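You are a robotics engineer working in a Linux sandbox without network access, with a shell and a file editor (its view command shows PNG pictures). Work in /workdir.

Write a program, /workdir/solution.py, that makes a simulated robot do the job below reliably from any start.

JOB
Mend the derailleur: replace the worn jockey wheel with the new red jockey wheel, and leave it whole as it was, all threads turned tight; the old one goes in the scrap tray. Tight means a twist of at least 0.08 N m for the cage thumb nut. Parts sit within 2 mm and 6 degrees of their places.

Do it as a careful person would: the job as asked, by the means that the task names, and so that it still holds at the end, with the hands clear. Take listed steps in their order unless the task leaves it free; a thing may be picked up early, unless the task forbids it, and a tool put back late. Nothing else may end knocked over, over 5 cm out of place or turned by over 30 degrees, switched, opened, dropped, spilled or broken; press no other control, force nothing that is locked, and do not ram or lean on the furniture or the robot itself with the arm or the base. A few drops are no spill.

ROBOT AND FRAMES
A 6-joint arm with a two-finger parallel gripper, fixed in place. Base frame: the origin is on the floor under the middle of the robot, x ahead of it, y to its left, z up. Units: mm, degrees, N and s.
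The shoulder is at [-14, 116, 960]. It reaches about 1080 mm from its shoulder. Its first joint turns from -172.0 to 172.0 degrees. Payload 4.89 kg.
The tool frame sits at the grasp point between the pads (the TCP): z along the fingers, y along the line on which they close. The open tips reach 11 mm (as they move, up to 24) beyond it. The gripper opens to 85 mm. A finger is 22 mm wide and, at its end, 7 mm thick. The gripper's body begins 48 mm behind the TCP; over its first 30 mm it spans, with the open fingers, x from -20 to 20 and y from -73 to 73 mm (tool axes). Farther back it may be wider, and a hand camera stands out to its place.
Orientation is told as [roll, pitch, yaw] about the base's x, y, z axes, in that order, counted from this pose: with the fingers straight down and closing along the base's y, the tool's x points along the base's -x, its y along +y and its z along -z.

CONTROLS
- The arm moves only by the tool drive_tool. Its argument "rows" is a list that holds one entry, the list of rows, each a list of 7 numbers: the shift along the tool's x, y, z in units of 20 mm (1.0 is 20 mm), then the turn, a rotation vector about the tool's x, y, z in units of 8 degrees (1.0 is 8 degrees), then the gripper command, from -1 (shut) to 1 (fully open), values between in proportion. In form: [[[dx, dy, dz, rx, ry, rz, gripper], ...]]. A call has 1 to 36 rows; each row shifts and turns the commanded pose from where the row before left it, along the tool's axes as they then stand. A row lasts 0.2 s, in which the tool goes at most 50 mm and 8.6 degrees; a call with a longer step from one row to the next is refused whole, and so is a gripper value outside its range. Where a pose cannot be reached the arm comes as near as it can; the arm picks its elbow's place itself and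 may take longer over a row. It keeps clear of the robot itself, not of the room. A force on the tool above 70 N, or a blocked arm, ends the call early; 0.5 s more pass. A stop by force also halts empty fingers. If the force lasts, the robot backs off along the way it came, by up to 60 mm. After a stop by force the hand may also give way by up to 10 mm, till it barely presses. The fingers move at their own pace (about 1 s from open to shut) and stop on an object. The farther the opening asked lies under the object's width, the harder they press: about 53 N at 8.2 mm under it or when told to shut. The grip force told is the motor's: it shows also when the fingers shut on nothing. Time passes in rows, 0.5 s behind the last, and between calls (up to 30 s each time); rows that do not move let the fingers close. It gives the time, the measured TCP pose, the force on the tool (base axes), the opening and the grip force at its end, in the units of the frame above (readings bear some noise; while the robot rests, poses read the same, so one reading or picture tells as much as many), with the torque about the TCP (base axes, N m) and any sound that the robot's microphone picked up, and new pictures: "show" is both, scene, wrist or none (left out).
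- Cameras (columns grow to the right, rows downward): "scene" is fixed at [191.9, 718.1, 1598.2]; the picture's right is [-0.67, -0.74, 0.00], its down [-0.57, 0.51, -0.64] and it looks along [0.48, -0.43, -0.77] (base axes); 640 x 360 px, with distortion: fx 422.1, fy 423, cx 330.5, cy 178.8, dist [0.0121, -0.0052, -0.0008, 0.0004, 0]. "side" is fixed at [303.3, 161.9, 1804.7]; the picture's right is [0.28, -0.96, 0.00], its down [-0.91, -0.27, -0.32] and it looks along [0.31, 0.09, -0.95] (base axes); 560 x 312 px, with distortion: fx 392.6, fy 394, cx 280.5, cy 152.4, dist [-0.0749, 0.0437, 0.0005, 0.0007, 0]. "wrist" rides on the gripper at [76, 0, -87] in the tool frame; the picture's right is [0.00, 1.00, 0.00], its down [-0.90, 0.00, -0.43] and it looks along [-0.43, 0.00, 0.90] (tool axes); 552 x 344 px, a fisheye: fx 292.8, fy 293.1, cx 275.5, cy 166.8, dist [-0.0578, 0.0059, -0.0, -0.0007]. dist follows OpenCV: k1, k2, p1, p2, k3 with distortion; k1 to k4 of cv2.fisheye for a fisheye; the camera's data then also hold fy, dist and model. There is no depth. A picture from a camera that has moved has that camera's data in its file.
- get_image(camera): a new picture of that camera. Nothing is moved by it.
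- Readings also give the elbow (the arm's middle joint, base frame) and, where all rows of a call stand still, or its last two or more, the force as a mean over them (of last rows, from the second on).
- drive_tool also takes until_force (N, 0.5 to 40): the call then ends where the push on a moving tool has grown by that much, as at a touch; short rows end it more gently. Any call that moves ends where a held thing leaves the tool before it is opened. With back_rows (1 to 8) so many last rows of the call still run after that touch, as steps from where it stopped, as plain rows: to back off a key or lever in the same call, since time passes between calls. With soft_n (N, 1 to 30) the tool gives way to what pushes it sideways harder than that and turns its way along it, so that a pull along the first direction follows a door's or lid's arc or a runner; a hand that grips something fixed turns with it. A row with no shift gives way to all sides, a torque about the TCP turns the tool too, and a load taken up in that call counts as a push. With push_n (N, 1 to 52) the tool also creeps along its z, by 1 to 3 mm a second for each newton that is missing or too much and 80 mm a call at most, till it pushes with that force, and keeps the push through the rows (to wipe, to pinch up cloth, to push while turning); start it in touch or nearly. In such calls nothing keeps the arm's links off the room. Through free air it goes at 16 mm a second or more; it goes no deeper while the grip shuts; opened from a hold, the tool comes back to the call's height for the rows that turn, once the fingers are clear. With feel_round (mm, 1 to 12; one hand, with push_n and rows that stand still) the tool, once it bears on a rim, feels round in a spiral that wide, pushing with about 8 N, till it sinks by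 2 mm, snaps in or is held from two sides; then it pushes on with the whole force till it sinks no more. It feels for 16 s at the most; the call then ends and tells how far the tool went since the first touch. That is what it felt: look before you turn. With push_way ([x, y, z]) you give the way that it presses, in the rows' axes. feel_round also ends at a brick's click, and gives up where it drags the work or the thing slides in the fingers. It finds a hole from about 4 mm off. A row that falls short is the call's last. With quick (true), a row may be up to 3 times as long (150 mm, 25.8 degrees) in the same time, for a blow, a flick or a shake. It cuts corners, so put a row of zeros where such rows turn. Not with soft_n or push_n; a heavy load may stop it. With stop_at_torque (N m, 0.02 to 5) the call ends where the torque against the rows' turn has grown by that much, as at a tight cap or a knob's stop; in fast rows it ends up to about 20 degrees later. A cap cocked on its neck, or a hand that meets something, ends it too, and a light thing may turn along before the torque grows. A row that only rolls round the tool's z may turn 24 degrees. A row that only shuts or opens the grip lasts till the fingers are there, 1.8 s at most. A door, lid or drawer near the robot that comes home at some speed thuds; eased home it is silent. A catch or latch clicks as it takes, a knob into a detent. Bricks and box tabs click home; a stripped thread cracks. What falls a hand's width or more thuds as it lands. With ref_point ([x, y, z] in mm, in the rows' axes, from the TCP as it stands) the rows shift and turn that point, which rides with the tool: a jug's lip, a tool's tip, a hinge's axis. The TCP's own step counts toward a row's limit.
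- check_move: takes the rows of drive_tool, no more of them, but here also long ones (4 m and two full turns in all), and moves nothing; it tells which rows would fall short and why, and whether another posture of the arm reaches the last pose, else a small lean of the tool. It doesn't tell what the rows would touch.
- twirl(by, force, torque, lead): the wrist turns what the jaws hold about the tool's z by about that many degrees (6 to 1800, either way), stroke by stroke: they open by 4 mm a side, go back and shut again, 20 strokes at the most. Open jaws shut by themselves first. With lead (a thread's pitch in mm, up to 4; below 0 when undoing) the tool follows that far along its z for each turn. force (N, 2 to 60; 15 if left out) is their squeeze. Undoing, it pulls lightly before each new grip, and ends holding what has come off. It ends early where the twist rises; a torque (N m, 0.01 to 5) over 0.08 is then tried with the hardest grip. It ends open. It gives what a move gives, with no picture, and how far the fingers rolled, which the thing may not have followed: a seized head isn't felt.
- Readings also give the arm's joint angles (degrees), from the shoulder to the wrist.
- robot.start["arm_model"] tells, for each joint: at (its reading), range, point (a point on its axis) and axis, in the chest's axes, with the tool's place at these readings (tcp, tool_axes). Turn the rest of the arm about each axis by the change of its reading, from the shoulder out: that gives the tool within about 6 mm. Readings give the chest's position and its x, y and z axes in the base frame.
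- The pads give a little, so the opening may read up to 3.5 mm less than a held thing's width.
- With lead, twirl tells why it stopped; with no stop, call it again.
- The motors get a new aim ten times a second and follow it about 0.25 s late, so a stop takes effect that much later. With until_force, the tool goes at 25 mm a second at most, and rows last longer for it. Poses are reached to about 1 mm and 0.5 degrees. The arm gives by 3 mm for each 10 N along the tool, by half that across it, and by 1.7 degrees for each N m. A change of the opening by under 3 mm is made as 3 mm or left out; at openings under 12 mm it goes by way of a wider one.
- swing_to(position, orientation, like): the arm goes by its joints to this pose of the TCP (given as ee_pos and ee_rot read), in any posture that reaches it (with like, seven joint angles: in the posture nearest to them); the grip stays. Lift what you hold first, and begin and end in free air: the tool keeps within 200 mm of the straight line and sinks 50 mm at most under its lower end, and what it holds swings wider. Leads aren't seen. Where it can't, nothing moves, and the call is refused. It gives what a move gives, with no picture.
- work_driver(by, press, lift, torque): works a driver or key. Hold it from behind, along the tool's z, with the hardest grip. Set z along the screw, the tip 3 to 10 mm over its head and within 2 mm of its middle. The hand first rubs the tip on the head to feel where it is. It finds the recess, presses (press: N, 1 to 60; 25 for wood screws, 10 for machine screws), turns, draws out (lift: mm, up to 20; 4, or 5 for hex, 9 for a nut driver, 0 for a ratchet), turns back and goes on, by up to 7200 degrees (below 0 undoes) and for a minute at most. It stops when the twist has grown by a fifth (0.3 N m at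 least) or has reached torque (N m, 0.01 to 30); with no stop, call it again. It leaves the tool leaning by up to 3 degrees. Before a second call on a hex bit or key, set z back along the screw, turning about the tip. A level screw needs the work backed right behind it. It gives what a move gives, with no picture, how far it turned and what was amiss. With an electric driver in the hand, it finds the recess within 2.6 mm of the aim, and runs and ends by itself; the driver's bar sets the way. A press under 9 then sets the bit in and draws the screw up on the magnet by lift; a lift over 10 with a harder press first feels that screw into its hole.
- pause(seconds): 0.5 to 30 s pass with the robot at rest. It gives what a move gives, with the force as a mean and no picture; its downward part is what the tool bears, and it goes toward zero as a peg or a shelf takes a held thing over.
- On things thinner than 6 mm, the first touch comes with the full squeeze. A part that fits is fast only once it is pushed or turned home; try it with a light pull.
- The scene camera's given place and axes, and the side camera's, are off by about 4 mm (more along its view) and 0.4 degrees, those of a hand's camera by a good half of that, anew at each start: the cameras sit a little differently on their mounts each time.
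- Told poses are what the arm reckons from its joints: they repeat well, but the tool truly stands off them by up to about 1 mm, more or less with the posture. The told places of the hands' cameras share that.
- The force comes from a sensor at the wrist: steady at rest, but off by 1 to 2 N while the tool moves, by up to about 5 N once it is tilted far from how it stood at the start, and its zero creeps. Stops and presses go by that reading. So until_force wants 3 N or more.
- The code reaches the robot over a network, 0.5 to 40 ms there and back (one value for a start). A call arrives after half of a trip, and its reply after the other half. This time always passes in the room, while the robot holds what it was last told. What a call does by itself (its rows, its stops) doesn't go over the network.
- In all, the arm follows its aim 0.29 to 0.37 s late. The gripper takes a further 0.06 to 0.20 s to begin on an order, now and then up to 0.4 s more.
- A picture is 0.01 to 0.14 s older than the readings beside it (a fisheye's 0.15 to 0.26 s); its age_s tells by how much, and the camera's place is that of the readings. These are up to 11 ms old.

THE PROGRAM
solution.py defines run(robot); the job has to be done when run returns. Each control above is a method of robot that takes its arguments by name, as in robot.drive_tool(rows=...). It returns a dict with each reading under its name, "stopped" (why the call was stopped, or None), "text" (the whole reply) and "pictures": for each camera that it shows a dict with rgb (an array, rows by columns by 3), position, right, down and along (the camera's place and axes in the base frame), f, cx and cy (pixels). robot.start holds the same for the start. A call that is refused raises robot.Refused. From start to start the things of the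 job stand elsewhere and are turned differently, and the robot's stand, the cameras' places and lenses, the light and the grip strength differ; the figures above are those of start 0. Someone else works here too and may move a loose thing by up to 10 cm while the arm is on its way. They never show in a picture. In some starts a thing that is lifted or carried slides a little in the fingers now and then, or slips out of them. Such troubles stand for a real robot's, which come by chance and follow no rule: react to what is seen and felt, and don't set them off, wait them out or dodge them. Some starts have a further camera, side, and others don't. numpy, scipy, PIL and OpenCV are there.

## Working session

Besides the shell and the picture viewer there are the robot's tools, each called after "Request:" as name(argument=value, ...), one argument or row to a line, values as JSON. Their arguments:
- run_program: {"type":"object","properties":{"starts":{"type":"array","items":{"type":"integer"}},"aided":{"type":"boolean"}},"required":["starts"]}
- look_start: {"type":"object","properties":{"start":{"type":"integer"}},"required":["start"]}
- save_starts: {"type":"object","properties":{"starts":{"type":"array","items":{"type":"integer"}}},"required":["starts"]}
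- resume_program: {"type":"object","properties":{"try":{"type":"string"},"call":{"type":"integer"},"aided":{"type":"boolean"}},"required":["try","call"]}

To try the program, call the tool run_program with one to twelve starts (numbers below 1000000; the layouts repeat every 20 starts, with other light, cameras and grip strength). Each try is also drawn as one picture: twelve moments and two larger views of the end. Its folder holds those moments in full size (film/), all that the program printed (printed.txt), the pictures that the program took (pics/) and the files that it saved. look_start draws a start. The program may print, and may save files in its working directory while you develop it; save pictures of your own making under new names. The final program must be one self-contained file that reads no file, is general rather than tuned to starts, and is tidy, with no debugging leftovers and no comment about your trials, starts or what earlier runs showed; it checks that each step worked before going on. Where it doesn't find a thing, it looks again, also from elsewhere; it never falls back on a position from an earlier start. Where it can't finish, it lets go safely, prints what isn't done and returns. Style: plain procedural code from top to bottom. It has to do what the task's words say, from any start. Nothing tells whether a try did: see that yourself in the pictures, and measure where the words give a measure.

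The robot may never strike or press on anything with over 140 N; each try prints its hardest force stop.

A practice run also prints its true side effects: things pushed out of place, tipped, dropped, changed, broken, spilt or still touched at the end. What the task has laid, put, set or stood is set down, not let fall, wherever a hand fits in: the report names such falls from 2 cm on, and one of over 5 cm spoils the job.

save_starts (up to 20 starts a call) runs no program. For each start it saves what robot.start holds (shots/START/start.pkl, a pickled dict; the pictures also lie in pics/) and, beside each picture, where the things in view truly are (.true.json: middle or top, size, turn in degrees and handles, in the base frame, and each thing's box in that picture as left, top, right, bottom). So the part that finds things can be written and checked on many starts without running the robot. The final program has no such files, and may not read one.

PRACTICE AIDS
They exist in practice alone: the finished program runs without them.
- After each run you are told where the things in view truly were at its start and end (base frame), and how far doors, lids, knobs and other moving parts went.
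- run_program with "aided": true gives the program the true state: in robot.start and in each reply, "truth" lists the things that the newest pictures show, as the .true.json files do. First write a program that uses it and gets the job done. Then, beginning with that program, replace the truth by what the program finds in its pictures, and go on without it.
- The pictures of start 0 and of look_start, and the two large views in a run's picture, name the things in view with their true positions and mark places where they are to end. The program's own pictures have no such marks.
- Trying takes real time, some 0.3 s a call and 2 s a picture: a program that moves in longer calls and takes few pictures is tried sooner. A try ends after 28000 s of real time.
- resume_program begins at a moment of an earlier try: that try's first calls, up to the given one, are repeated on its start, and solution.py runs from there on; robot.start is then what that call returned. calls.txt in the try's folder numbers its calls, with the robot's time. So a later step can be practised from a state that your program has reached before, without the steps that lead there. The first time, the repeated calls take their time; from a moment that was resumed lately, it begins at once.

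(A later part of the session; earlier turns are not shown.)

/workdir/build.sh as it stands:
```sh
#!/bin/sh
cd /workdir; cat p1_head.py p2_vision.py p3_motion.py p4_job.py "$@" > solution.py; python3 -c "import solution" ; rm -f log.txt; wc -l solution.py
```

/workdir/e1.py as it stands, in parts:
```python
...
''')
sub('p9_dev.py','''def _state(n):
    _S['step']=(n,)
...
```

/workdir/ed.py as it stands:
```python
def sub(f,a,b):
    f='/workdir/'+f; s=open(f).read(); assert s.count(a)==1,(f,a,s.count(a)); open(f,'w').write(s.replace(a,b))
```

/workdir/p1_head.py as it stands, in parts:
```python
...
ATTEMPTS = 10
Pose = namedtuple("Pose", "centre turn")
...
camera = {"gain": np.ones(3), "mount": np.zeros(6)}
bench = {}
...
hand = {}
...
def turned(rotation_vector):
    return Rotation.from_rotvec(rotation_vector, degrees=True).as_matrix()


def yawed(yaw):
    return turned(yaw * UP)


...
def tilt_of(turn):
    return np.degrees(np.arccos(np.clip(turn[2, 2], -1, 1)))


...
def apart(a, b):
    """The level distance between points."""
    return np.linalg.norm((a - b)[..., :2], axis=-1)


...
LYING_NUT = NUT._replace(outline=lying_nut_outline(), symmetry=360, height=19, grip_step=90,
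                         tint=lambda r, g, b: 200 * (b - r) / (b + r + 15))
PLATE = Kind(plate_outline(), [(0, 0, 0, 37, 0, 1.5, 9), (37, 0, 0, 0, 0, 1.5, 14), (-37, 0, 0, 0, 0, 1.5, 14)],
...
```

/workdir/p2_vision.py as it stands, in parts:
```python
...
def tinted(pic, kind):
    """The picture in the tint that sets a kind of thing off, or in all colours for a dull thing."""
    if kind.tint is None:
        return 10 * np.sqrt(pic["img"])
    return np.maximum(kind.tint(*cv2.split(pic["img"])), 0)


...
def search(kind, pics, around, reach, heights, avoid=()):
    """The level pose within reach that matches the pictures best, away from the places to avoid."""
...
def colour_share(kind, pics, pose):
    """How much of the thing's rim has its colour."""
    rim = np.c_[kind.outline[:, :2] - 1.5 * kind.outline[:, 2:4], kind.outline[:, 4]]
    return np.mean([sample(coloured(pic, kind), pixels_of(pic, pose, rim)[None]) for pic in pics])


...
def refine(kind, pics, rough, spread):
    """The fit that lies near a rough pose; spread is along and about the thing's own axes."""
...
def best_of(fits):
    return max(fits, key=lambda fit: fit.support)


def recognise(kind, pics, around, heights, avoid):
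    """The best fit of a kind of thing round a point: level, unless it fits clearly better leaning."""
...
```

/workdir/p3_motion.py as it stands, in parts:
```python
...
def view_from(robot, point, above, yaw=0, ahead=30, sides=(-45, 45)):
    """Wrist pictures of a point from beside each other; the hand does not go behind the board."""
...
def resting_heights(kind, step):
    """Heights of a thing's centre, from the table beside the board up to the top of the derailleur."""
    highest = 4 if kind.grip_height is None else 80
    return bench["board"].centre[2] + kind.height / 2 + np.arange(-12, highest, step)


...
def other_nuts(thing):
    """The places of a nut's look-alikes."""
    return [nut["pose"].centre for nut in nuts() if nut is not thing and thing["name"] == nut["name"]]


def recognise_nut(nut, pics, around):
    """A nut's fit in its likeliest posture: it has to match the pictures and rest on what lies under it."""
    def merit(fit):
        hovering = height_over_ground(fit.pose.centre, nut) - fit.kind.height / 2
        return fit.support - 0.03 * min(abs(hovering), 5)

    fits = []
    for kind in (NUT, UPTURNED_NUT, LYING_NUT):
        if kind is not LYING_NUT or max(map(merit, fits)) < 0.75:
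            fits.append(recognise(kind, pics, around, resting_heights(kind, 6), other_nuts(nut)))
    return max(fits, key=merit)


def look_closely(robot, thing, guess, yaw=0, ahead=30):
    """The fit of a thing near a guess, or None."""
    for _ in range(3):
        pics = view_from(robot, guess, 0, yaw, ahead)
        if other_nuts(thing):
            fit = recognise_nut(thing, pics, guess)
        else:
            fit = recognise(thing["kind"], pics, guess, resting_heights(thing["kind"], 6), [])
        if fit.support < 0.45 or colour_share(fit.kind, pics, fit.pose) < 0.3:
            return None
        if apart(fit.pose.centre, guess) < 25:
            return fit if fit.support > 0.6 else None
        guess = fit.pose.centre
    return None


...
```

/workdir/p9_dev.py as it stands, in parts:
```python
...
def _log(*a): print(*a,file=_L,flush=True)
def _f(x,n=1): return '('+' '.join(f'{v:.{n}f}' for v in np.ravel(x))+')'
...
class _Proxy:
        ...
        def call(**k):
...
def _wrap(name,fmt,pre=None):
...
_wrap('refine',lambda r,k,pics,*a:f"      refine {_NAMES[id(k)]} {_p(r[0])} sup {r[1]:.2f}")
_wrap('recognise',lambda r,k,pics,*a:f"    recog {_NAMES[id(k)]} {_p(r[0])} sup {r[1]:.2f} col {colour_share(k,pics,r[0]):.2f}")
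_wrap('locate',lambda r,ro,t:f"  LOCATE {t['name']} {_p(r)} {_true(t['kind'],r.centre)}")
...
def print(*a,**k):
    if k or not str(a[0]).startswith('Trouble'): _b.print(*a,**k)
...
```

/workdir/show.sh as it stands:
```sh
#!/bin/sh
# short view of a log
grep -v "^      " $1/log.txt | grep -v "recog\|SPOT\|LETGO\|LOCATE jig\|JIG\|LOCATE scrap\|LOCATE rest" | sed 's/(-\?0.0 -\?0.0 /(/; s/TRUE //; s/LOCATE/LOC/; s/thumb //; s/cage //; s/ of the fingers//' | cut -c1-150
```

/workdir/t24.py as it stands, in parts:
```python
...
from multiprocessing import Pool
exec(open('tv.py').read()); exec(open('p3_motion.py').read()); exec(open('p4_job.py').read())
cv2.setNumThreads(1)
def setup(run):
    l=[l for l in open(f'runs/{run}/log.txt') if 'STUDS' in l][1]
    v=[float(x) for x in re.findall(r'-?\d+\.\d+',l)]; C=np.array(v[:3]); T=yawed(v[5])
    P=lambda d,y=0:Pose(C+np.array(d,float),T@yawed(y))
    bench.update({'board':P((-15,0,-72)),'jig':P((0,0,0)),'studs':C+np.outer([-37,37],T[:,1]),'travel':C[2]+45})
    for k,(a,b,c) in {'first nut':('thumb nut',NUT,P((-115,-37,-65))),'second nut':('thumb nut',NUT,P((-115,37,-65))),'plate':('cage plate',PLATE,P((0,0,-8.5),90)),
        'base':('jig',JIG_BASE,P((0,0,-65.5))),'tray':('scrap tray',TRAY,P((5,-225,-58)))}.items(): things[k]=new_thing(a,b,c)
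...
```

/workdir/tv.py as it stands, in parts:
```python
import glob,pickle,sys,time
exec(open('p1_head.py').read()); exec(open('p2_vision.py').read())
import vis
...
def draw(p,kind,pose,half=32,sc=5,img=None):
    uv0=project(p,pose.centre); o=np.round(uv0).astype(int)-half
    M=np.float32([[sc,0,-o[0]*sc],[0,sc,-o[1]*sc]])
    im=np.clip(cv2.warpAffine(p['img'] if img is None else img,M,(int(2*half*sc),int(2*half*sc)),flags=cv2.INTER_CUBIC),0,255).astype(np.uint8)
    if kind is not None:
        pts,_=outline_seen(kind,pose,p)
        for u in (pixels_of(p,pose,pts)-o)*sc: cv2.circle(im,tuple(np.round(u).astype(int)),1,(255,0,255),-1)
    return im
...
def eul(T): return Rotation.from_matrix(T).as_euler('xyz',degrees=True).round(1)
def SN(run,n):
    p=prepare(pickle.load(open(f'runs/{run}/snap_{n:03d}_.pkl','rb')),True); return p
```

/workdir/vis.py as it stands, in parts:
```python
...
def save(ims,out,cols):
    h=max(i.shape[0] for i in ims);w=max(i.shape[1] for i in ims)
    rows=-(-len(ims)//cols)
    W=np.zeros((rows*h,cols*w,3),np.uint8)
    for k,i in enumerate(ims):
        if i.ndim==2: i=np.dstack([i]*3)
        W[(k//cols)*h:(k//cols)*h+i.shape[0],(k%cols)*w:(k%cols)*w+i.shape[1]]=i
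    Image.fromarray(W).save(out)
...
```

```bash
cd /workdir && cat > t25.py <<'E'
exec(open('t24.py').read().split("if __name__")[0])
setup('023_start1'); ims=[]
for a,b in ((82,83),(132,133),(158,159)):
    pics=[SN('023_start1',a),SN('023_start1',b)]; camera['mount']=pics[0]['mount']
    f=recognise(LYING_NUT,pics,np.array([400,354,749.]),resting_heights(LYING_NUT,6),[])
    print(f.pose.centre.round(1),eul(f.pose.turn),f.support,colour_share(LYING_NUT,pics,f.pose))
    for p in pics:
        ims+=[draw(p,LYING_NUT,f.pose,half=22,sc=6),draw(p,None,f.pose,half=22,sc=6,img=np.dstack([tinted(p,LYING_NUT)*2]*3))]
vis.save(ims,'v/a.png',4)
E
python3 t25.py
```

```text
[400.6 353.6 747.5] [ 0.   0.  62.2] 0.5703125 0.84661865
[400.6 353.9 747.5] [ 0.  0. 62.] 0.5703125 0.84778595
[401.6 355.  746.3] [ 0.  -0.  93.2] 0.65625 0.850029
```

View /workdir/v/a.png

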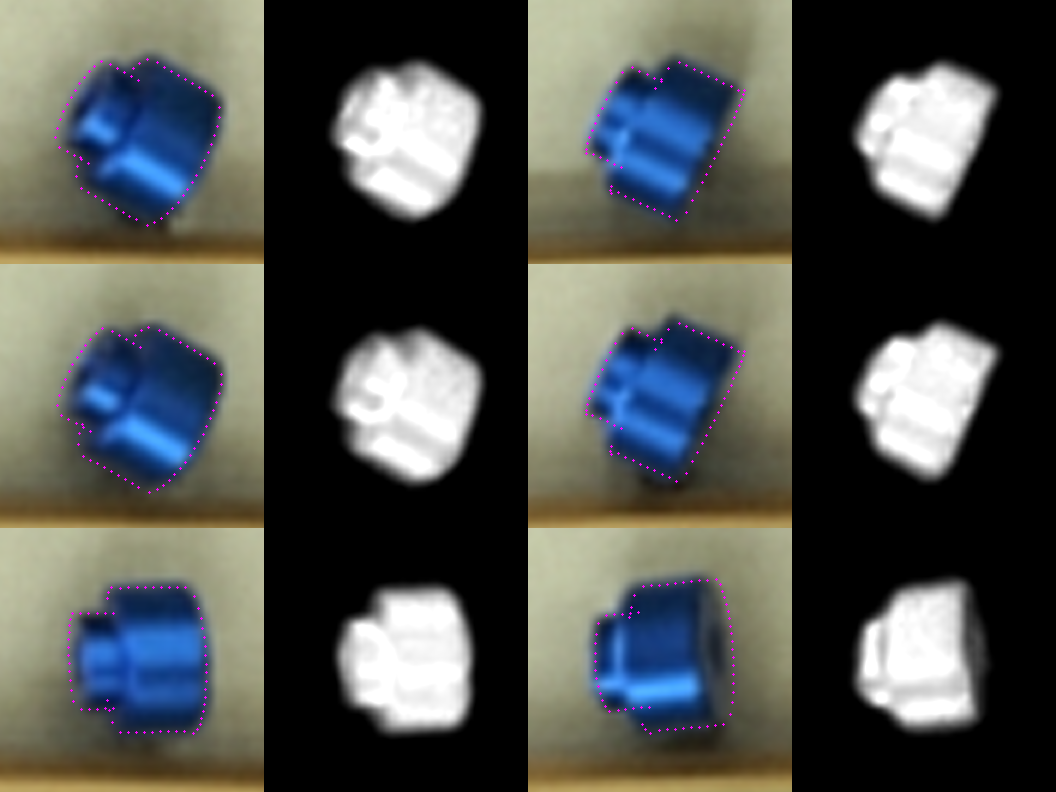

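```bash
cd /workdir && cat > e5.py <<'E'
from ed import sub
sub('p1_head.py','tint=lambda r, g, b: 200 * (b - r) / (b + r + 15))','tint=lambda r, g, b: 60 + 200 * (b - r) / (b + r + 15))')
s=open('p2_vision.py').read()
s=s[:s.index('def recognise')]+'''def fit_level(kind, pics, around, heights, avoid=()):
    """The best level fit round a point. A poor one is tried again from nearer and farther along the line of sight."""
    rough = search(kind, pics, around, 70, heights, avoid)
    sight = rough.centre - np.mean([pic["position"] for pic in pics], axis=0)
    fits = []
    for depth in (0, 0.05, -0.05):
        if not fits or best_of(fits).support < 0.7:
            fits += [refine(kind, pics, Pose(rough.centre + depth * sight, rough.turn @ yawed(yaw)), LEVEL_SPREAD)
                     for yaw in (range(0, 360, 45) if kind is LYING_NUT else [0])]
    return best_of(fits)


def fit_leaning(level, pics):
    """A level fit, or a leaning one in its place if that is clearly better."""
    leans = [turned(angle * axis) for angle in (-60, -35, -15, 15, 35, 60) for axis in np.eye(3)[:2]]
    leaning = best_of(refine(level.kind, pics, Pose(level.pose.centre, level.pose.turn @ lean), [4, 4, 4, 8, 8, 10])
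                      for lean in leans)
    return leaning if leaning.support > level.support + 0.12 else level
'''
s=s.replace('rough.turn @ yawed(yaw)), LEVEL_SPREAD)\n','rough.turn @ yawed(yaw)), spread)\n').replace('    fits = []\n    for depth','    fits, spread = [], [4, 4, 4, 0.01, 0.01, 10]\n    for depth')
open('p2_vision.py','w').write(s)
sub('p3_motion.py','''            fits.append(recognise(kind, pics, around, resting_heights(kind, 6), other_nuts(nut)))
    return max(fits, key=merit)
''','''            fits.append(fit_level(kind, pics, around, resting_heights(kind, 6), other_nuts(nut)))
    if best_of(fits).support < 0.55:
        fits = [fit_leaning(fit, pics) for fit in fits]
    return max(fits, key=merit)


def recognise(thing, pics, around):
    """A thing's fit round a point, or None if what is there does not match it."""
    kind = thing["kind"]
    if other_nuts(thing):
        fit = recognise_nut(thing, pics, around)
    else:
        fit = fit_level(kind, pics, around, resting_heights(kind, 6))
        if fit.support < 0.8 and kind.grip_height:
            fit = fit_leaning(fit, pics)
    mistaken = any(np.linalg.norm(fit.pose.centre - other) < 12 for other in other_nuts(thing))
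    return None if mistaken or fit.support < 0.45 or colour_share(fit.kind, pics, fit.pose) < 0.3 else fit
''')
sub('p3_motion.py','''        pics = view_from(robot, guess, 0, yaw, ahead)
        if other_nuts(thing):
            fit = recognise_nut(thing, pics, guess)
        else:
            fit = recognise(thing["kind"], pics, guess, resting_heights(thing["kind"], 6), [])
        if fit.support < 0.45 or colour_share(fit.kind, pics, fit.pose) < 0.3:
            return None
''','''        fit = recognise(thing, view_from(robot, guess, 0, yaw, ahead), guess)
        if fit is None:
            return None
''')
sub('p3_motion.py','return fit if fit.support > 0.6 else None','return fit if fit.support > 0.55 else None')
sub('p9_dev.py',"_wrap('recognise',","_wrap('fit_level',")
E
python3 e5.py; sed -i 's/Pool(4)/Pool(2)/' t24.py; OMP_NUM_THREADS=1 OPENBLAS_NUM_THREADS=1 timeout 570 python3 t24.py
```

```text
('023_start1', 82, 83) True 90 [ 0.3 -0.4 -0.4] 0 0.66 [400. 354. 749.]
('023_start1', 93, 94) True 90 [ 0.4 -0.1 -0.8] 0 0.65 [400. 354. 749.]
('023_start1', 97, 98) True 90 [-0.3 -0.7  1.4] 0 0.62 [400. 354. 749.]
('023_start1', 105, 106) True 90 [ 0.9 -0.1 -2. ] 0 0.63 [400. 354. 749.]
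('023_start1', 109, 110) True 90 [ 0.6 -0.1 -2.2] 0 0.66 [400. 354. 749.]
('023_start1', 113, 114) True 90 [ 0.1 -0.3 -0.6] 0 0.67 [400. 354. 749.]
('023_start1', 132, 133) True 90 [-0.3 -0.1  1.3] 0 0.64 [400. 354. 749.]
('023_start1', 140, 141) True 90 [ 0.7 -0.2 -2.1] 0 0.64 [400. 354. 749.]
('023_start1', 144, 145) True 90 [-0.4 -0.5  2.2] 0 0.64 [400. 354. 749.]
('023_start1', 165, 166) True 90 [ 0.1 -0.4 -2.6] 0 0.69 [401. 355. 749.]
142 bad 10 time 2.01
```

```bash
cd /workdir && cat > p8_near.py <<'E'

# ---- dev only: deliberate drops right over the studs
import random as _rnd
_left={}
_attempt=attempt
def attempt(robot,step,*a):
    _left['n']=DROPS.get(step.__name__ if step.__name__!='g' else step.real,0)
    return _attempt(robot,step,*a)
DROPS={'park_nut':1,'fit_nut':1,'take_off_plate':2,'scrap_worn_wheel':2,'fit_new_wheel':2,'fit_plate':3}; ATTEMPTS=16
def _cut(k):
    rows=k['rows'][0]
    if not hand['part'] or 'push_n' in k or not _left.get('n') or tilt_of(hand['held'].turn)>5 or len(rows)<2: return False
    a,b=hand['aim'].centre,hand['pose'].centre
    if min(apart(a,bench['jig'].centre),apart(b,bench['jig'].centre))>45 or _rnd.random()<0.45: return False
    n=len(rows)-1
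    i=_rnd.randrange(0,n) if apart(a,b)<10 else max(n-_rnd.randrange(0,2),0) if apart(a,bench['jig'].centre)<45 else 0
    _left['n']-=1
    g=rows[0][6]+25/42.5
    k['rows']=[rows[:i]+[[0]*6+[g]]]
    _log(f"DROP row {i} of {n} from {_f(b,0)} to {_f(a,0)}")
    return True
_S['cut']=_cut
E
./build.sh p9_dev.py p8_near.py
```

```text
1298 solution.py
```

Request:
run_program(
  starts=[4,5],
  aided=true,
)

```text
start 4: the program ran to its end; ended at 1673 s after 632 calls; force stops 0; side effects: none; picture: runs/024_start4/film.png
truly, at the start (base frame, mm): black jockey wheel middle [630.0, 387.0, 810.0], turned -90.0 degrees; red jockey wheel middle [625.0, 550.0, 768.0], turned -90.0 degrees; cage plate middle [630.0, 350.0, 815.0], turned -90.0 degrees; cage thumb nut middle [630.0, 387.0, 824.0], turned -90.0 degrees; cage thumb nut middle [630.0, 313.0, 824.0], turned -90.0 degrees; worn jockey wheel middle [630.0, 313.0, 810.0], turned -90.0 degrees; scrap top [635.0, 125.0, 756.0], turned -90.0 degrees
truly, at the end (base frame, mm): black jockey wheel middle [629.0, 386.0, 810.0], turned -90.0 degrees; red jockey wheel middle [629.0, 312.0, 810.0], turned -90.0 degrees; cage plate middle [629.0, 349.0, 815.0], turned -90.0 degrees; cage thumb nut middle [630.0, 387.0, 824.0], turned 19.0 degrees; cage thumb nut middle [629.0, 313.0, 824.0], turned 65.0 degrees; worn jockey wheel middle [636.0, 125.0, 760.0], turned -89.0 degrees; scrap top [635.0, 125.0, 756.0], turned -90.0 degrees; scrap tray middle [635.0, 125.0, 766.0], turned -90.0 degrees; derailleur in its jig middle [630.0, 350.0, 790.0], turned -90.0 degrees; derailleur leaflet middle [903.0, 76.0, 873.0], turned -90.0 degrees; derailleur board middle [615.0, 350.0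, 754.0], turned -90.0 degrees
The derailleur is mended.

start 5: the program ran to its end; ended at 2314 s after 918 calls; force stops 0; side effects: none; picture: runs/024_start5/film.png
truly, at the start (base frame, mm): black jockey wheel middle [630.0, 387.0, 810.0], turned -90.0 degrees; red jockey wheel middle [625.0, 550.0, 768.0], turned -90.0 degrees; cage plate middle [630.0, 350.0, 815.0], turned -90.0 degrees; cage thumb nut middle [630.0, 387.0, 824.0], turned -90.0 degrees; cage thumb nut middle [630.0, 313.0, 824.0], turned -90.0 degrees; worn jockey wheel middle [630.0, 313.0, 810.0], turned -90.0 degrees; scrap top [635.0, 125.0, 756.0], turned -90.0 degrees; derailleur board middle [615.0, 350.0, 754.0], turned -90.0 degrees; derailleur in its jig middle [630.0, 350.0, 790.0], turned -90.0 degrees
truly, at the end (base frame, mm): black jockey wheel middle [629.0, 386.0, 810.0], turned -90.0 degrees; red jockey wheel middle [629.0, 312.0, 810.0], turned -122.0 degrees; cage plate middle [630.0, 350.0, 815.0], turned -90.0 degrees; cage thumb nut middle [629.0, 387.0, 824.0], turned 5.0 degrees; cage thumb nut middle [630.0, 313.0, 824.0], turned 64.0 degrees; worn jockey wheel middle [637.0, 129.0, 760.0], turned -87.0 degrees; scrap top [637.0, 130.0, 756.0], turned -88.0 degrees; scrap tray middle [637.0, 130.0, 766.0], turned -88.0 degrees; derailleur in its jig middle [630.0, 350.0, 790.0], turned -90.0 degrees; derailleur board middle [615.0, 350.0, 754.0], turned -90.0 degrees; derailleur leaflet middle [922.0, 19.0, 873.0], turned -93.0 degrees
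The derailleur is mended.
```

```bash
cd /workdir && cat > short.sh <<'E'
#!/bin/sh
./show.sh runs/$1 | grep -v "HELD\|LOWER\|slipped\|STUDS\|FEEL.*diff -\?0" | sed 's/ open [0-9]* / /; s/ cost 0.0 lack 0.0//; s/row .* from//; s/ call.*//' | awk '{k=$1; if(k=="LOC"){last=$0;next} if(last!=""){print last; last=""} ; if($0!=ps||k!="STEP")print; if(k=="STEP")ps=$0}' | cut -c1-100
E
chmod +x short.sh; ./short.sh 024_start4; echo =====; ./short.sh 024_start5
```

```text
STEP measure_derailleur
  FEEL 831.28 diff 1.00
STEP park_nut
  LOC nut (629.8 313.4 824.2)(0.0) (630 313 824) y-90.0 t0
DROP  (630 314 855) to (630 314 869)
  LOC nut (629.8 313.7 834.7)(-0.0) (630 313 829) y58.0 t0
  TAKE (629.8 313.7 853.7)(-0.0)
  LOC nut (629.9 387.3 824.4)(0.0) (630 387 824) y-90.0 t0
DROP  (630 387 870) to (630 387 870)
  LOC nut (629.7 387.4 834.7)(0.0) (630 387 829) y54.0 t0
  TAKE (629.7 387.4 853.7)(0.0)
TROUBLE the hand is caught
  LOC nut (515.7 358.9 759.1)(-0.0) (516 358 759) y56.0 t0
  TAKE (515.7 358.9 779.6)(-0.0)
STEP take_off_plate
  LOC plate (630.1 350.8 816.5)(89.9) (630 350 815) y-90.0 t0
  TAKE (630.1 350.8 838.0)(89.9)
DROP  (630 351 837) to (630 351 863)
  LOC plate (630.2 351.0 816.7)(89.7) (630 350 815) y-90.0 t0
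  TAKE (630.2 351.0 838.2)(89.7)
DROP  (630 351 863) to (630 351 869)
  LOC plate (630.5 350.5 816.2)(90.2) (630 350 815) y-90.0 t0
  TAKE (630.5 350.5 837.7)(90.2)
STEP scrap_worn_wheel
  LOC worn wheel (630.4 313.5 811.1)(-16.4) (630 312 810) y-90.0 t0
  TAKE (630.4 313.5 828.8)(-0.1)
DROP  (630 313 854) to (630 314 869)
  LOC worn wheel (629.9 313.7 811.1)(-16.9) (630 312 810) y-91.0 t0
  TAKE (629.9 313.7 828.8)(-0.5)
DROP  (630 313 853) to (630 314 869)
  LOC worn wheel (629.9 313.5 811.0)(-13.8) (630 312 810) y-88.0 t0
  TAKE (629.9 313.5 828.7)(2.5)
  LOC worn wheel (635.9 126.1 760.4)(-15.3) (636 125 760) y-89.0 t0
STEP fit_new_wheel
  LOC new wheel (624.9 550.7 768.6)(16.2) (625 550 768) y-90.0 t0
  TAKE (624.9 550.7 786.3)(-0.1)
DROP  (631 314 869) to (630 313 853)
  LOC new wheel (630.0 313.6 811.0)(13.0) (630 313 810) y-93.0 t0
  TAKE (630.0 313.6 828.7)(-3.4)
DROP  (630 313 828) to (630 314 853)
  LOC new wheel (630.0 313.7 811.5)(12.7) (630 313 810) y-93.0 t0
  TAKE (630.0 313.7 829.2)(-3.7)
  LOC new wheel (630.0 313.2 810.9)(16.2) (630 312 810) y-90.0 t0
STEP fit_plate
  LOC plate (533.9 550.3 766.4)(89.4) (534 549 765) y-90.0 t0
  TAKE (533.9 550.3 787.9)(89.4)
DROP  (630 351 869) to (630 352 870)
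  LOC plate (630.1 350.1 818.3)(90.6) (630 349 817) y-89.0 t0
  TAKE (630.1 350.1 839.8)(90.6)
DROP  (630 350 838) to (630 350 865)
  LOC plate (630.3 350.4 818.7)(90.7) (630 349 817) y-89.0 t0
  TAKE (630.3 350.4 840.2)(90.7)
DROP  (630 350 865) to (630 350 869)
  LOC plate (630.2 351.5 830.4)(81.2) (630 351 829) y-99.0 t0
  TAKE (630.2 351.5 851.9)(81.2)
STEP fit_nut
  LOC nut (515.8 314.1 758.8)(-0.0) (516 314 759) y70.0 t0
  TAKE (515.8 314.1 779.3)(-0.0)
DROP  (630 313 869) to (629 313 869)
  LOC nut (629.8 313.3 834.8)(-0.0) (630 313 829) y69.0 t0
STEP park_nut
  LOC nut (629.9 313.6 834.4)(0.0) (630 313 829) y69.0 t0
  TAKE (629.9 313.6 853.4)(0.0)
  LOC nut (514.5 314.1 759.2)(-0.0) (515 314 759) y68.0 t0
  TAKE (514.5 314.1 779.7)(-0.0)
STEP fit_nut
  LOC nut (509.2 404.2 758.8)(0.0) (509 404 759) y69.0 t0
  TAKE (509.2 404.2 779.3)(0.0)
DROP  (509 404 869) to (629 387 869)
  LOC nut (582.2 325.4 772.9)(44.7 -14.0 -11.7) (582 326 775) y98.0 t51
  TAKE (576.9 315.3 790.7)(-4.8 -46.2 71.1) cost 5.9 lack 0.0
STEP scrap_worn_wheel
  LOC worn wheel (636.1 126.0 759.5)(-15.3) (636 125 760) y-89.0 t0
END 1673.2
=====
STEP measure_derailleur
  FEEL 830.68 diff -1.78
STEP park_nut
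  LOC nut (630.3 312.4 824.6)(-0.0) (630 313 824) y-90.0 t0
DROP  (631 313 869) to (631 313 869)
  LOC nut (630.5 311.9 828.7)(0.0) (630 313 829) y55.0 t0
  LOC nut (630.6 386.3 823.4)(0.0) (630 387 824) y-90.0 t0
DROP  (631 387 854) to (631 387 869)
  LOC nut (630.7 385.8 828.7)(0.0) (630 387 829) y60.0 t0
  LOC nut (514.2 379.2 762.0)(-80.9) (514 380 761) y-7.0 t43
  TAKE (514.2 379.2 782.5)(9.1)
TROUBLE the fingers did not close on the nut
  LOC nut (515.6 377.3 757.3)(0.0) (514 380 761) y-8.0 t43
  TAKE (515.6 377.3 776.3)(-30.0)
STEP take_off_plate
  LOC plate (631.0 349.2 816.1)(90.2) (630 350 815) y-90.0 t0
  TAKE (631.0 349.2 837.6)(90.2)
DROP  (631 350 862) to (631 349 869)
  LOC plate (631.2 349.1 815.7)(90.3) (630 350 815) y-90.0 t0
  TAKE (631.2 349.1 837.2)(90.3)
DROP  (631 349 836) to (631 349 862)
  LOC plate (631.1 349.1 815.7)(90.2) (630 349 815) y-90.0 t0
  TAKE (631.1 349.1 837.2)(90.2)
STEP scrap_worn_wheel
  LOC worn wheel (630.9 312.2 809.8)(-16.1) (630 312 810) y-90.0 t0
  TAKE (630.9 312.2 827.5)(0.3)
DROP  (631 313 828) to (631 312 852)
  LOC worn wheel (630.8 312.1 810.5)(-16.0) (630 312 810) y-90.0 t0
  TAKE (630.8 312.1 828.2)(0.4)
DROP  (630 312 828) to (631 312 853)
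  LOC worn wheel (630.7 312.3 811.2)(-16.0) (630 312 810) y-90.0 t0
  TAKE (630.7 312.3 828.9)(0.4)
  LOC worn wheel (635.9 124.5 760.1)(-14.8) (635 125 760) y-89.0 t0
STEP fit_new_wheel
  LOC new wheel (625.8 549.6 768.0)(16.2) (625 549 768) y-90.0 t0
  TAKE (625.8 549.6 785.7)(-0.1)
DROP  (631 312 870) to (631 312 869)
  LOC new wheel (626.8 286.4 785.8)(54.2 -27.5 18.4) (627 287 785) y-60.0 t59
  TAKE (626.1 273.9 799.2)(13.1 57.8 -74.6) cost 9.1 lack 0.0
TROUBLE the fingers did not close on the new wheel
  LOC new wheel (627.3 286.6 785.9)(54.2 -27.6 18.3) (627 287 786) y-60.0 t59
  TAKE (626.4 272.7 801.2)(23.7 72.1 -63.3) cost 27.4 lack 0.0
  LOC new wheel (517.1 367.5 754.7)(118.2) (517 368 756) y12.0 t0
  TAKE (517.1 367.5 772.4)(3.7)
DROP  (516 367 868) to (630 312 869)
  LOC new wheel (594.1 287.8 769.9)(126.5) (593 288 770) y-111.0 t180
  TAKE (594.1 287.8 787.6)(-4.4)
  LOC new wheel (630.5 312.0 811.1)(114.9) (630 312 810) y-122.0 t180
STEP fit_plate
  LOC plate (535.4 549.3 765.6)(89.9) (534 550 765) y-90.0 t0
  TAKE (535.4 549.3 787.1)(89.9)
DROP  (630 348 869) to (630 349 869)
  LOC plate (630.6 349.0 816.9)(90.0) (630 350 817) y-90.0 t2
  TAKE (630.6 349.0 838.4)(90.0)
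DROP  (631 349 838) to (631 349 863)
  LOC plate (630.8 349.4 815.9)(90.2) (630 350 815) y-90.0 t0
  TAKE (630.8 349.4 837.4)(90.2)
DROP  (631 350 861) to (631 349 869)
  LOC plate (631.1 349.9 816.0)(90.3) (630 350 815) y-90.0 t0
  TAKE (631.1 349.9 837.5)(90.3)
STEP fit_nut
  LOC nut (515.2 311.7 757.4)(0.0) (515 312 759) y54.0 t0
  TAKE (515.2 311.7 777.9)(0.0)
DROP  (515 312 868) to (631 312 869)
  LOC nut (630.4 312.3 834.0)(0.0) (630 313 829) y60.0 t0
STEP park_nut
  LOC nut (630.4 312.2 829.1)(0.0) (630 313 829) y60.0 t0
  TAKE (630.4 312.2 849.6)(0.0)
  LOC nut (516.3 311.9 758.2)(-0.0) (516 312 759) y65.0 t0
  TAKE (516.3 311.9 778.7)(-0.0)
STEP fit_nut
  LOC nut (509.8 426.0 759.2)(-156.8) (507 427 761) y22.0 t43
STEP park_nut
  LOC nut (508.5 425.3 761.8)(-172.6) (507 427 761) y22.0 t43
  TAKE (508.6 425.3 782.3)(7.4)
  LOC nut (515.5 378.6 763.0)(24.7) (515 380 761) y105.0 t43
STEP tip_nut
  TAKE (532.8 386.6 778.0)(-0.0 48.0 24.7) cost 0.0 lack 0.6
TROUBLE the arm fell short of its aim
STEP fit_nut
  LOC nut (515.5 378.5 762.3)(25.4) (515 380 761) y105.0 t43
STEP park_nut
  LOC nut (516.5 380.2 762.0)(-84.2) (515 380 761) y105.0 t43
  TAKE (516.5 380.2 782.5)(5.8)
  LOC nut (513.3 426.7 761.4)(-94.0) (511 426 761) y97.0 t43
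STEP tip_nut
  TAKE (511.9 407.6 776.4)(0.0 48.0 -94.0)
STEP fit_nut
  LOC nut (497.0 344.0 760.0)(-94.8) (496 344 761) y-3.0 t90
STEP park_nut
  LOC nut (497.0 343.7 760.3)(-93.8) (496 344 761) y-3.0 t90
  TAKE (497.0 343.7 780.8)(-3.8)
STEP fit_nut
  LOC nut (434.5 445.6 745.9)(-0.0) (434 446 747) y-40.0 t180
STEP park_nut
  LOC nut (434.3 445.4 746.2)(0.0) (434 446 747) y-40.0 t180
  TAKE (434.3 445.4 765.2)(0.0)
  LOC nut (516.3 386.6 758.6)(0.0) (515 387 759) y-39.0 t180
STEP tip_nut
  TAKE (516.2 377.1 778.9)(0.0 -25.0 89.6)
  LOC nut (519.5 394.9 759.4)(-89.8) (518 395 761) y1.0 t90
  TAKE (519.6 375.8 774.4)(-0.0 48.0 -89.8)
  LOC nut (520.4 395.3 758.2)(0.0) (520 396 759) y23.0 t0
  TAKE (520.4 395.3 778.7)(0.0)
DROP  (631 386 868) to (630 386 869)
STEP fit_nut
  LOC nut (630.4 386.0 828.3)(-0.0) (630 387 829) y23.0 t0
STEP park_nut
  LOC nut (515.7 386.3 757.8)(-0.0) (515 387 759) y4.0 t0
  TAKE (515.7 386.3 778.3)(-0.0)
STEP scrap_worn_wheel
  LOC worn wheel (637.1 129.1 760.5)(-13.0) (637 129 760) y-87.0 t0
END 2313.7
```

```bash
cd /workdir && wc -l p*.py && cat p1_head.py
```

```text
  186 p1_head.py
  216 p2_vision.py
  512 p3_motion.py
  295 p4_job.py
   14 p6_check.py
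   25 p7_resume.py
   21 p8_drop.py
   22 p8_near.py
   67 p9_dev.py
 1358 total
"""Replace the worn jockey wheel of a derailleur with the new red one.

The wrist camera finds each part by its outline, on the bench and in the hand.
Heights are checked by touch. Lengths are in mm, angles in degrees. A pose is a
centre and a turn (a rotation matrix, which is a mere yaw for a level thing).
"""
from collections import namedtuple
from contextlib import suppress
from itertools import product

import cv2
import numpy as np
from scipy.optimize import least_squares
from scipy.spatial.transform import Rotation

UP = np.array([0.0, 0.0, 1.0])
TOOL_AXES = np.diag([-1.0, 1.0, -1.0])

# The green board and the derailleur in its jig. Heights count from the nuts' centres.
BOARD_SIZE = (300.0, 640.0)
BOARD_COLOUR = np.array([115.0, 155.0, 115.0])
STUD_SPACING = 74.0
PLATE_SEAT, WHEEL_SEAT, BOARD_TOP = -8.5, -14.0, -72.0
STUD_TIP, THREAD_START, TRAVEL = 4.0, 5.0, 45.0
TOOTH = 360 / 11
THREAD_PITCH = 0.8
TRAY_FLOOR = 4.0
NUT_TORQUE = 0.15
NUT_WIDTH = 19.0
HALF_FINGER = 11.0
FINGER_PLAY = 12.0
ATTEMPTS = 10

Pose = namedtuple("Pose", "centre turn")
Fit = namedtuple("Fit", "pose support kind")
Kind = namedtuple("Kind", "outline body symmetry height grip_height grip_step hues saturations tint")
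Grasp = namedtuple("Grasp", "pose opening cost stroke", defaults=[np.zeros(3)])


class Trouble(Exception):
    """A step went wrong in a way that another attempt may mend."""


class OutOfReach(Trouble):
    """The arm fell short of its aim."""


# What has been learnt of the cameras, the bench, the things on it and the hand.
camera = {"gain": np.ones(3), "mount": np.zeros(6)}
bench = {}
things = {}
hand = {}


# ---------------------------------------------------------------- geometry

def turned(rotation_vector):
    return Rotation.from_rotvec(rotation_vector, degrees=True).as_matrix()


def yawed(yaw):
    return turned(yaw * UP)


def rotation_vector(turn):
    return Rotation.from_matrix(turn).as_rotvec(degrees=True)


def yaw_of(turn):
    return np.degrees(np.arctan2(turn[1, 0] - turn[0, 1], turn[0, 0] + turn[1, 1]))


def tilt_of(turn):
    return np.degrees(np.arccos(np.clip(turn[2, 2], -1, 1)))


def nearest_yaw(yaw, symmetry, wanted):
    """Of the yaws that look alike, the one nearest to the wanted one."""
    return wanted + (yaw - wanted + symmetry / 2) % symmetry - symmetry / 2


def apart(a, b):
    """The level distance between points."""
    return np.linalg.norm((a - b)[..., :2], axis=-1)


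def at_height(point, z):
    return np.array([point[0], point[1], z])


def carried(pose, before, now):
    """Where a pose gets to when what bears it goes from one pose to another."""
    turn = now.turn @ before.turn.T
    return Pose(now.centre + turn @ (pose.centre - before.centre), turn @ pose.turn)


# ---------------------------------------------------------------- outlines of the things

def arc(radius, degrees):
    return np.c_[radius * np.cos(np.radians(degrees)), radius * np.sin(np.radians(degrees))]


def prism(corners, top, bottom, pitch):
    """Rows of x, y, outward normal, top and bottom, along corners that have the solid on their left."""
    ring = np.vstack([corners, corners[0]])
    length = np.r_[0, np.cumsum(np.linalg.norm(np.diff(ring, axis=0), axis=1))]
    count = round(length[-1] / pitch)
    marks = (np.arange(count) + 0.5) * length[-1] / count
    before, points, after = (np.c_[np.interp(marks + d, length, ring[:, 0]), np.interp(marks + d, length, ring[:, 1])]
                             for d in (-0.3, 0, 0.3))
    along = (after - before) / np.linalg.norm(after - before, axis=1, keepdims=True)
    return np.c_[points, along[:, 1], -along[:, 0], np.full(count, top), np.full(count, bottom)]


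def disc(radius, top, bottom):
    return prism(arc(radius, np.arange(0, 360, 5)), top, bottom, 1.2)


def hole(radius, height, x=0):
    return prism(arc(radius, np.arange(360, 0, -5)) + (x, 0), height, height, 0.8)


def block(half_x, half_y, half_z, x=0):
    corners = np.array([(1, -1), (1, 1), (-1, 1), (-1, -1)]) * (half_x, half_y) + (x, 0)
    return prism(corners, half_z, -half_z, 3)


def wheel_outline(angles, radii):
    """Teeth of the given profile, one of them along y, round the metal bearing."""
    degrees = np.arange(0, 360, 0.5)
    teeth = arc(np.interp(degrees, angles, radii, period=TOOTH), degrees + 90)
    return np.vstack([prism(teeth, 1.1, -1.1, 1.5), hole(8.2, 4)])


def lying_nut_outline():
    """A nut on its side, its head towards x: the edges of its faces stand on circles."""
    half = np.array([(-7, -6), (-2, -6), (-2, -9.1), (7, -9.1)])
    outline = prism(np.vstack([half, half[::-1] * (1, -1)]), 0, 0, 1)
    radius = np.where(outline[:, 0] < -2.1, 6, 9.1)
    rise = np.sqrt(np.maximum(radius ** 2 - outline[:, 1] ** 2, 0))
    return np.c_[outline[:, :4], rise, -rise]


def plate_outline():
    """A waisted strip along x with a hole in each round end."""
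    x = STUD_SPACING / 2
    end = np.vstack([(21, -8.1), arc(14, np.arange(-118, 119, 4)) + (x, 0), (21, 8.1)])
    return np.vstack([prism(np.vstack([end, -end]), 1.5, -1.5, 2), hole(2.7, 1.5, x), hole(2.7, 1.5, -x)])


# Bodies are made of boxes with rounded upright edges: x, y, z, half sizes along them, and the rounding.
# The derailleur's y leads from the worn wheel's stud to the other one.
DERAILLEUR_BODY = [(0, 37, -14, 0, 0, 4, 23.5), (0, 37, -8, 0, 0, 12, 3), (0, -37, -8, 0, 0, 12, 3),
                   (0, 0, -19.5, 0, 37, 1.5, 11), (34, -41, -44, 0, 0, 15, 12), (17, 45, -34, 0, 0, 12, 14),
                   (26, 0, -37, 5, 30, 8, 8), (35, -62, -45, 0, 7, 5, 5)]
# The board, the table under it, and the room behind it, which the hand keeps out of.
BENCH_BODY = [(0, 0, -6, 150, 320, 6, 0), (0, 0, -62, 900, 900, 50, 0), (480, 0, 200, 300, 900, 300, 0)]
TRAY_BODY = [(0, 0, -12, 45, 55, 2, 0), (43.5, 0, 0, 1.5, 55, 14, 0), (-43.5, 0, 0, 1.5, 55, 14, 0),
             (0, 53.5, 0, 45, 1.5, 14, 0), (0, -53.5, 0, 45, 1.5, 14, 0)]

# A part is gripped with the TCP at grip_height over its centre, at yaws that lie grip_step apart.
# The tint is a mix of red, green and blue in which the thing stands out.
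NUT = Kind(np.vstack([disc(9, 7, 7), disc(9.1, 6.6, -1.7), hole(3.2, 7)]), [(0, 0, 0, 0, 0, 7, 9.5)],
           symmetry=0, height=14, grip_height=20.5, grip_step=15,
           hues=(195, 235), saturations=(0.5, 1), tint=lambda r, g, b: b - 0.7 * r - 0.3 * g)
UPTURNED_NUT = NUT._replace(outline=np.vstack([disc(9, 2, 2), disc(9.1, 1.7, -6.6), hole(3.2, 7)]), grip_height=19)
LYING_NUT = NUT._replace(outline=lying_nut_outline(), symmetry=360, height=19, grip_step=90,
                         tint=lambda r, g, b: 60 + 200 * (b - r) / (b + r + 15))
PLATE = Kind(plate_outline(), [(0, 0, 0, 37, 0, 1.5, 9), (37, 0, 0, 0, 0, 1.5, 14), (-37, 0, 0, 0, 0, 1.5, 14)],
             symmetry=180, height=3, grip_height=21.5, grip_step=180,
             hues=(-60, 105), saturations=(0, 1), tint=None)
WORN_WHEEL = Kind(wheel_outline([-16.4, -6, 0, 5], [18.6, 19.1, 23, 19.1]), [(0, 0, 0, 0, 0, 4, 23.5)],
                  symmetry=TOOTH, height=8, grip_height=17.7, grip_step=TOOTH / 2,
                  hues=(22, 52), saturations=(0.35, 0.69), tint=None)
NEW_WHEEL = WORN_WHEEL._replace(outline=wheel_outline([-16.4, -8, 0, 8], [18.8, 19.8, 23.3, 19.8]),
                                hues=(-15, 18), saturations=(0.3, 1), tint=lambda r, g, b: r - g)
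TRAY = Kind(block(45, 55, 14), TRAY_BODY,
            symmetry=180, height=28, grip_height=None, grip_step=None,
            hues=(36, 64), saturations=(0.55, 1), tint=lambda r, g, b: 0.7 * r + 0.3 * g - b)
JIG_BASE = Kind(block(54.5, 94.8, 6.5), [(0, 0, 0, 55, 95, 6.5, 0)],
                symmetry=180, height=13, grip_height=None, grip_step=None,
                hues=(165, 230), saturations=(0.1, 0.75), tint=lambda r, g, b: 200 * (b - 0.8 * g) / (b + g + 15))
RESTS = Kind(np.vstack([block(4, 22, 5.75, x) for x in (-15.5, 15.5)]),
             [(x, 0, 0, 4, 22, 5.75, 0) for x in (-15.5, 15.5)],
             symmetry=180, height=11.5, grip_height=None, grip_step=None,
             hues=(28, 66), saturations=(0.25, 0.7), tint=lambda r, g, b: r - 0.7 * g)
```

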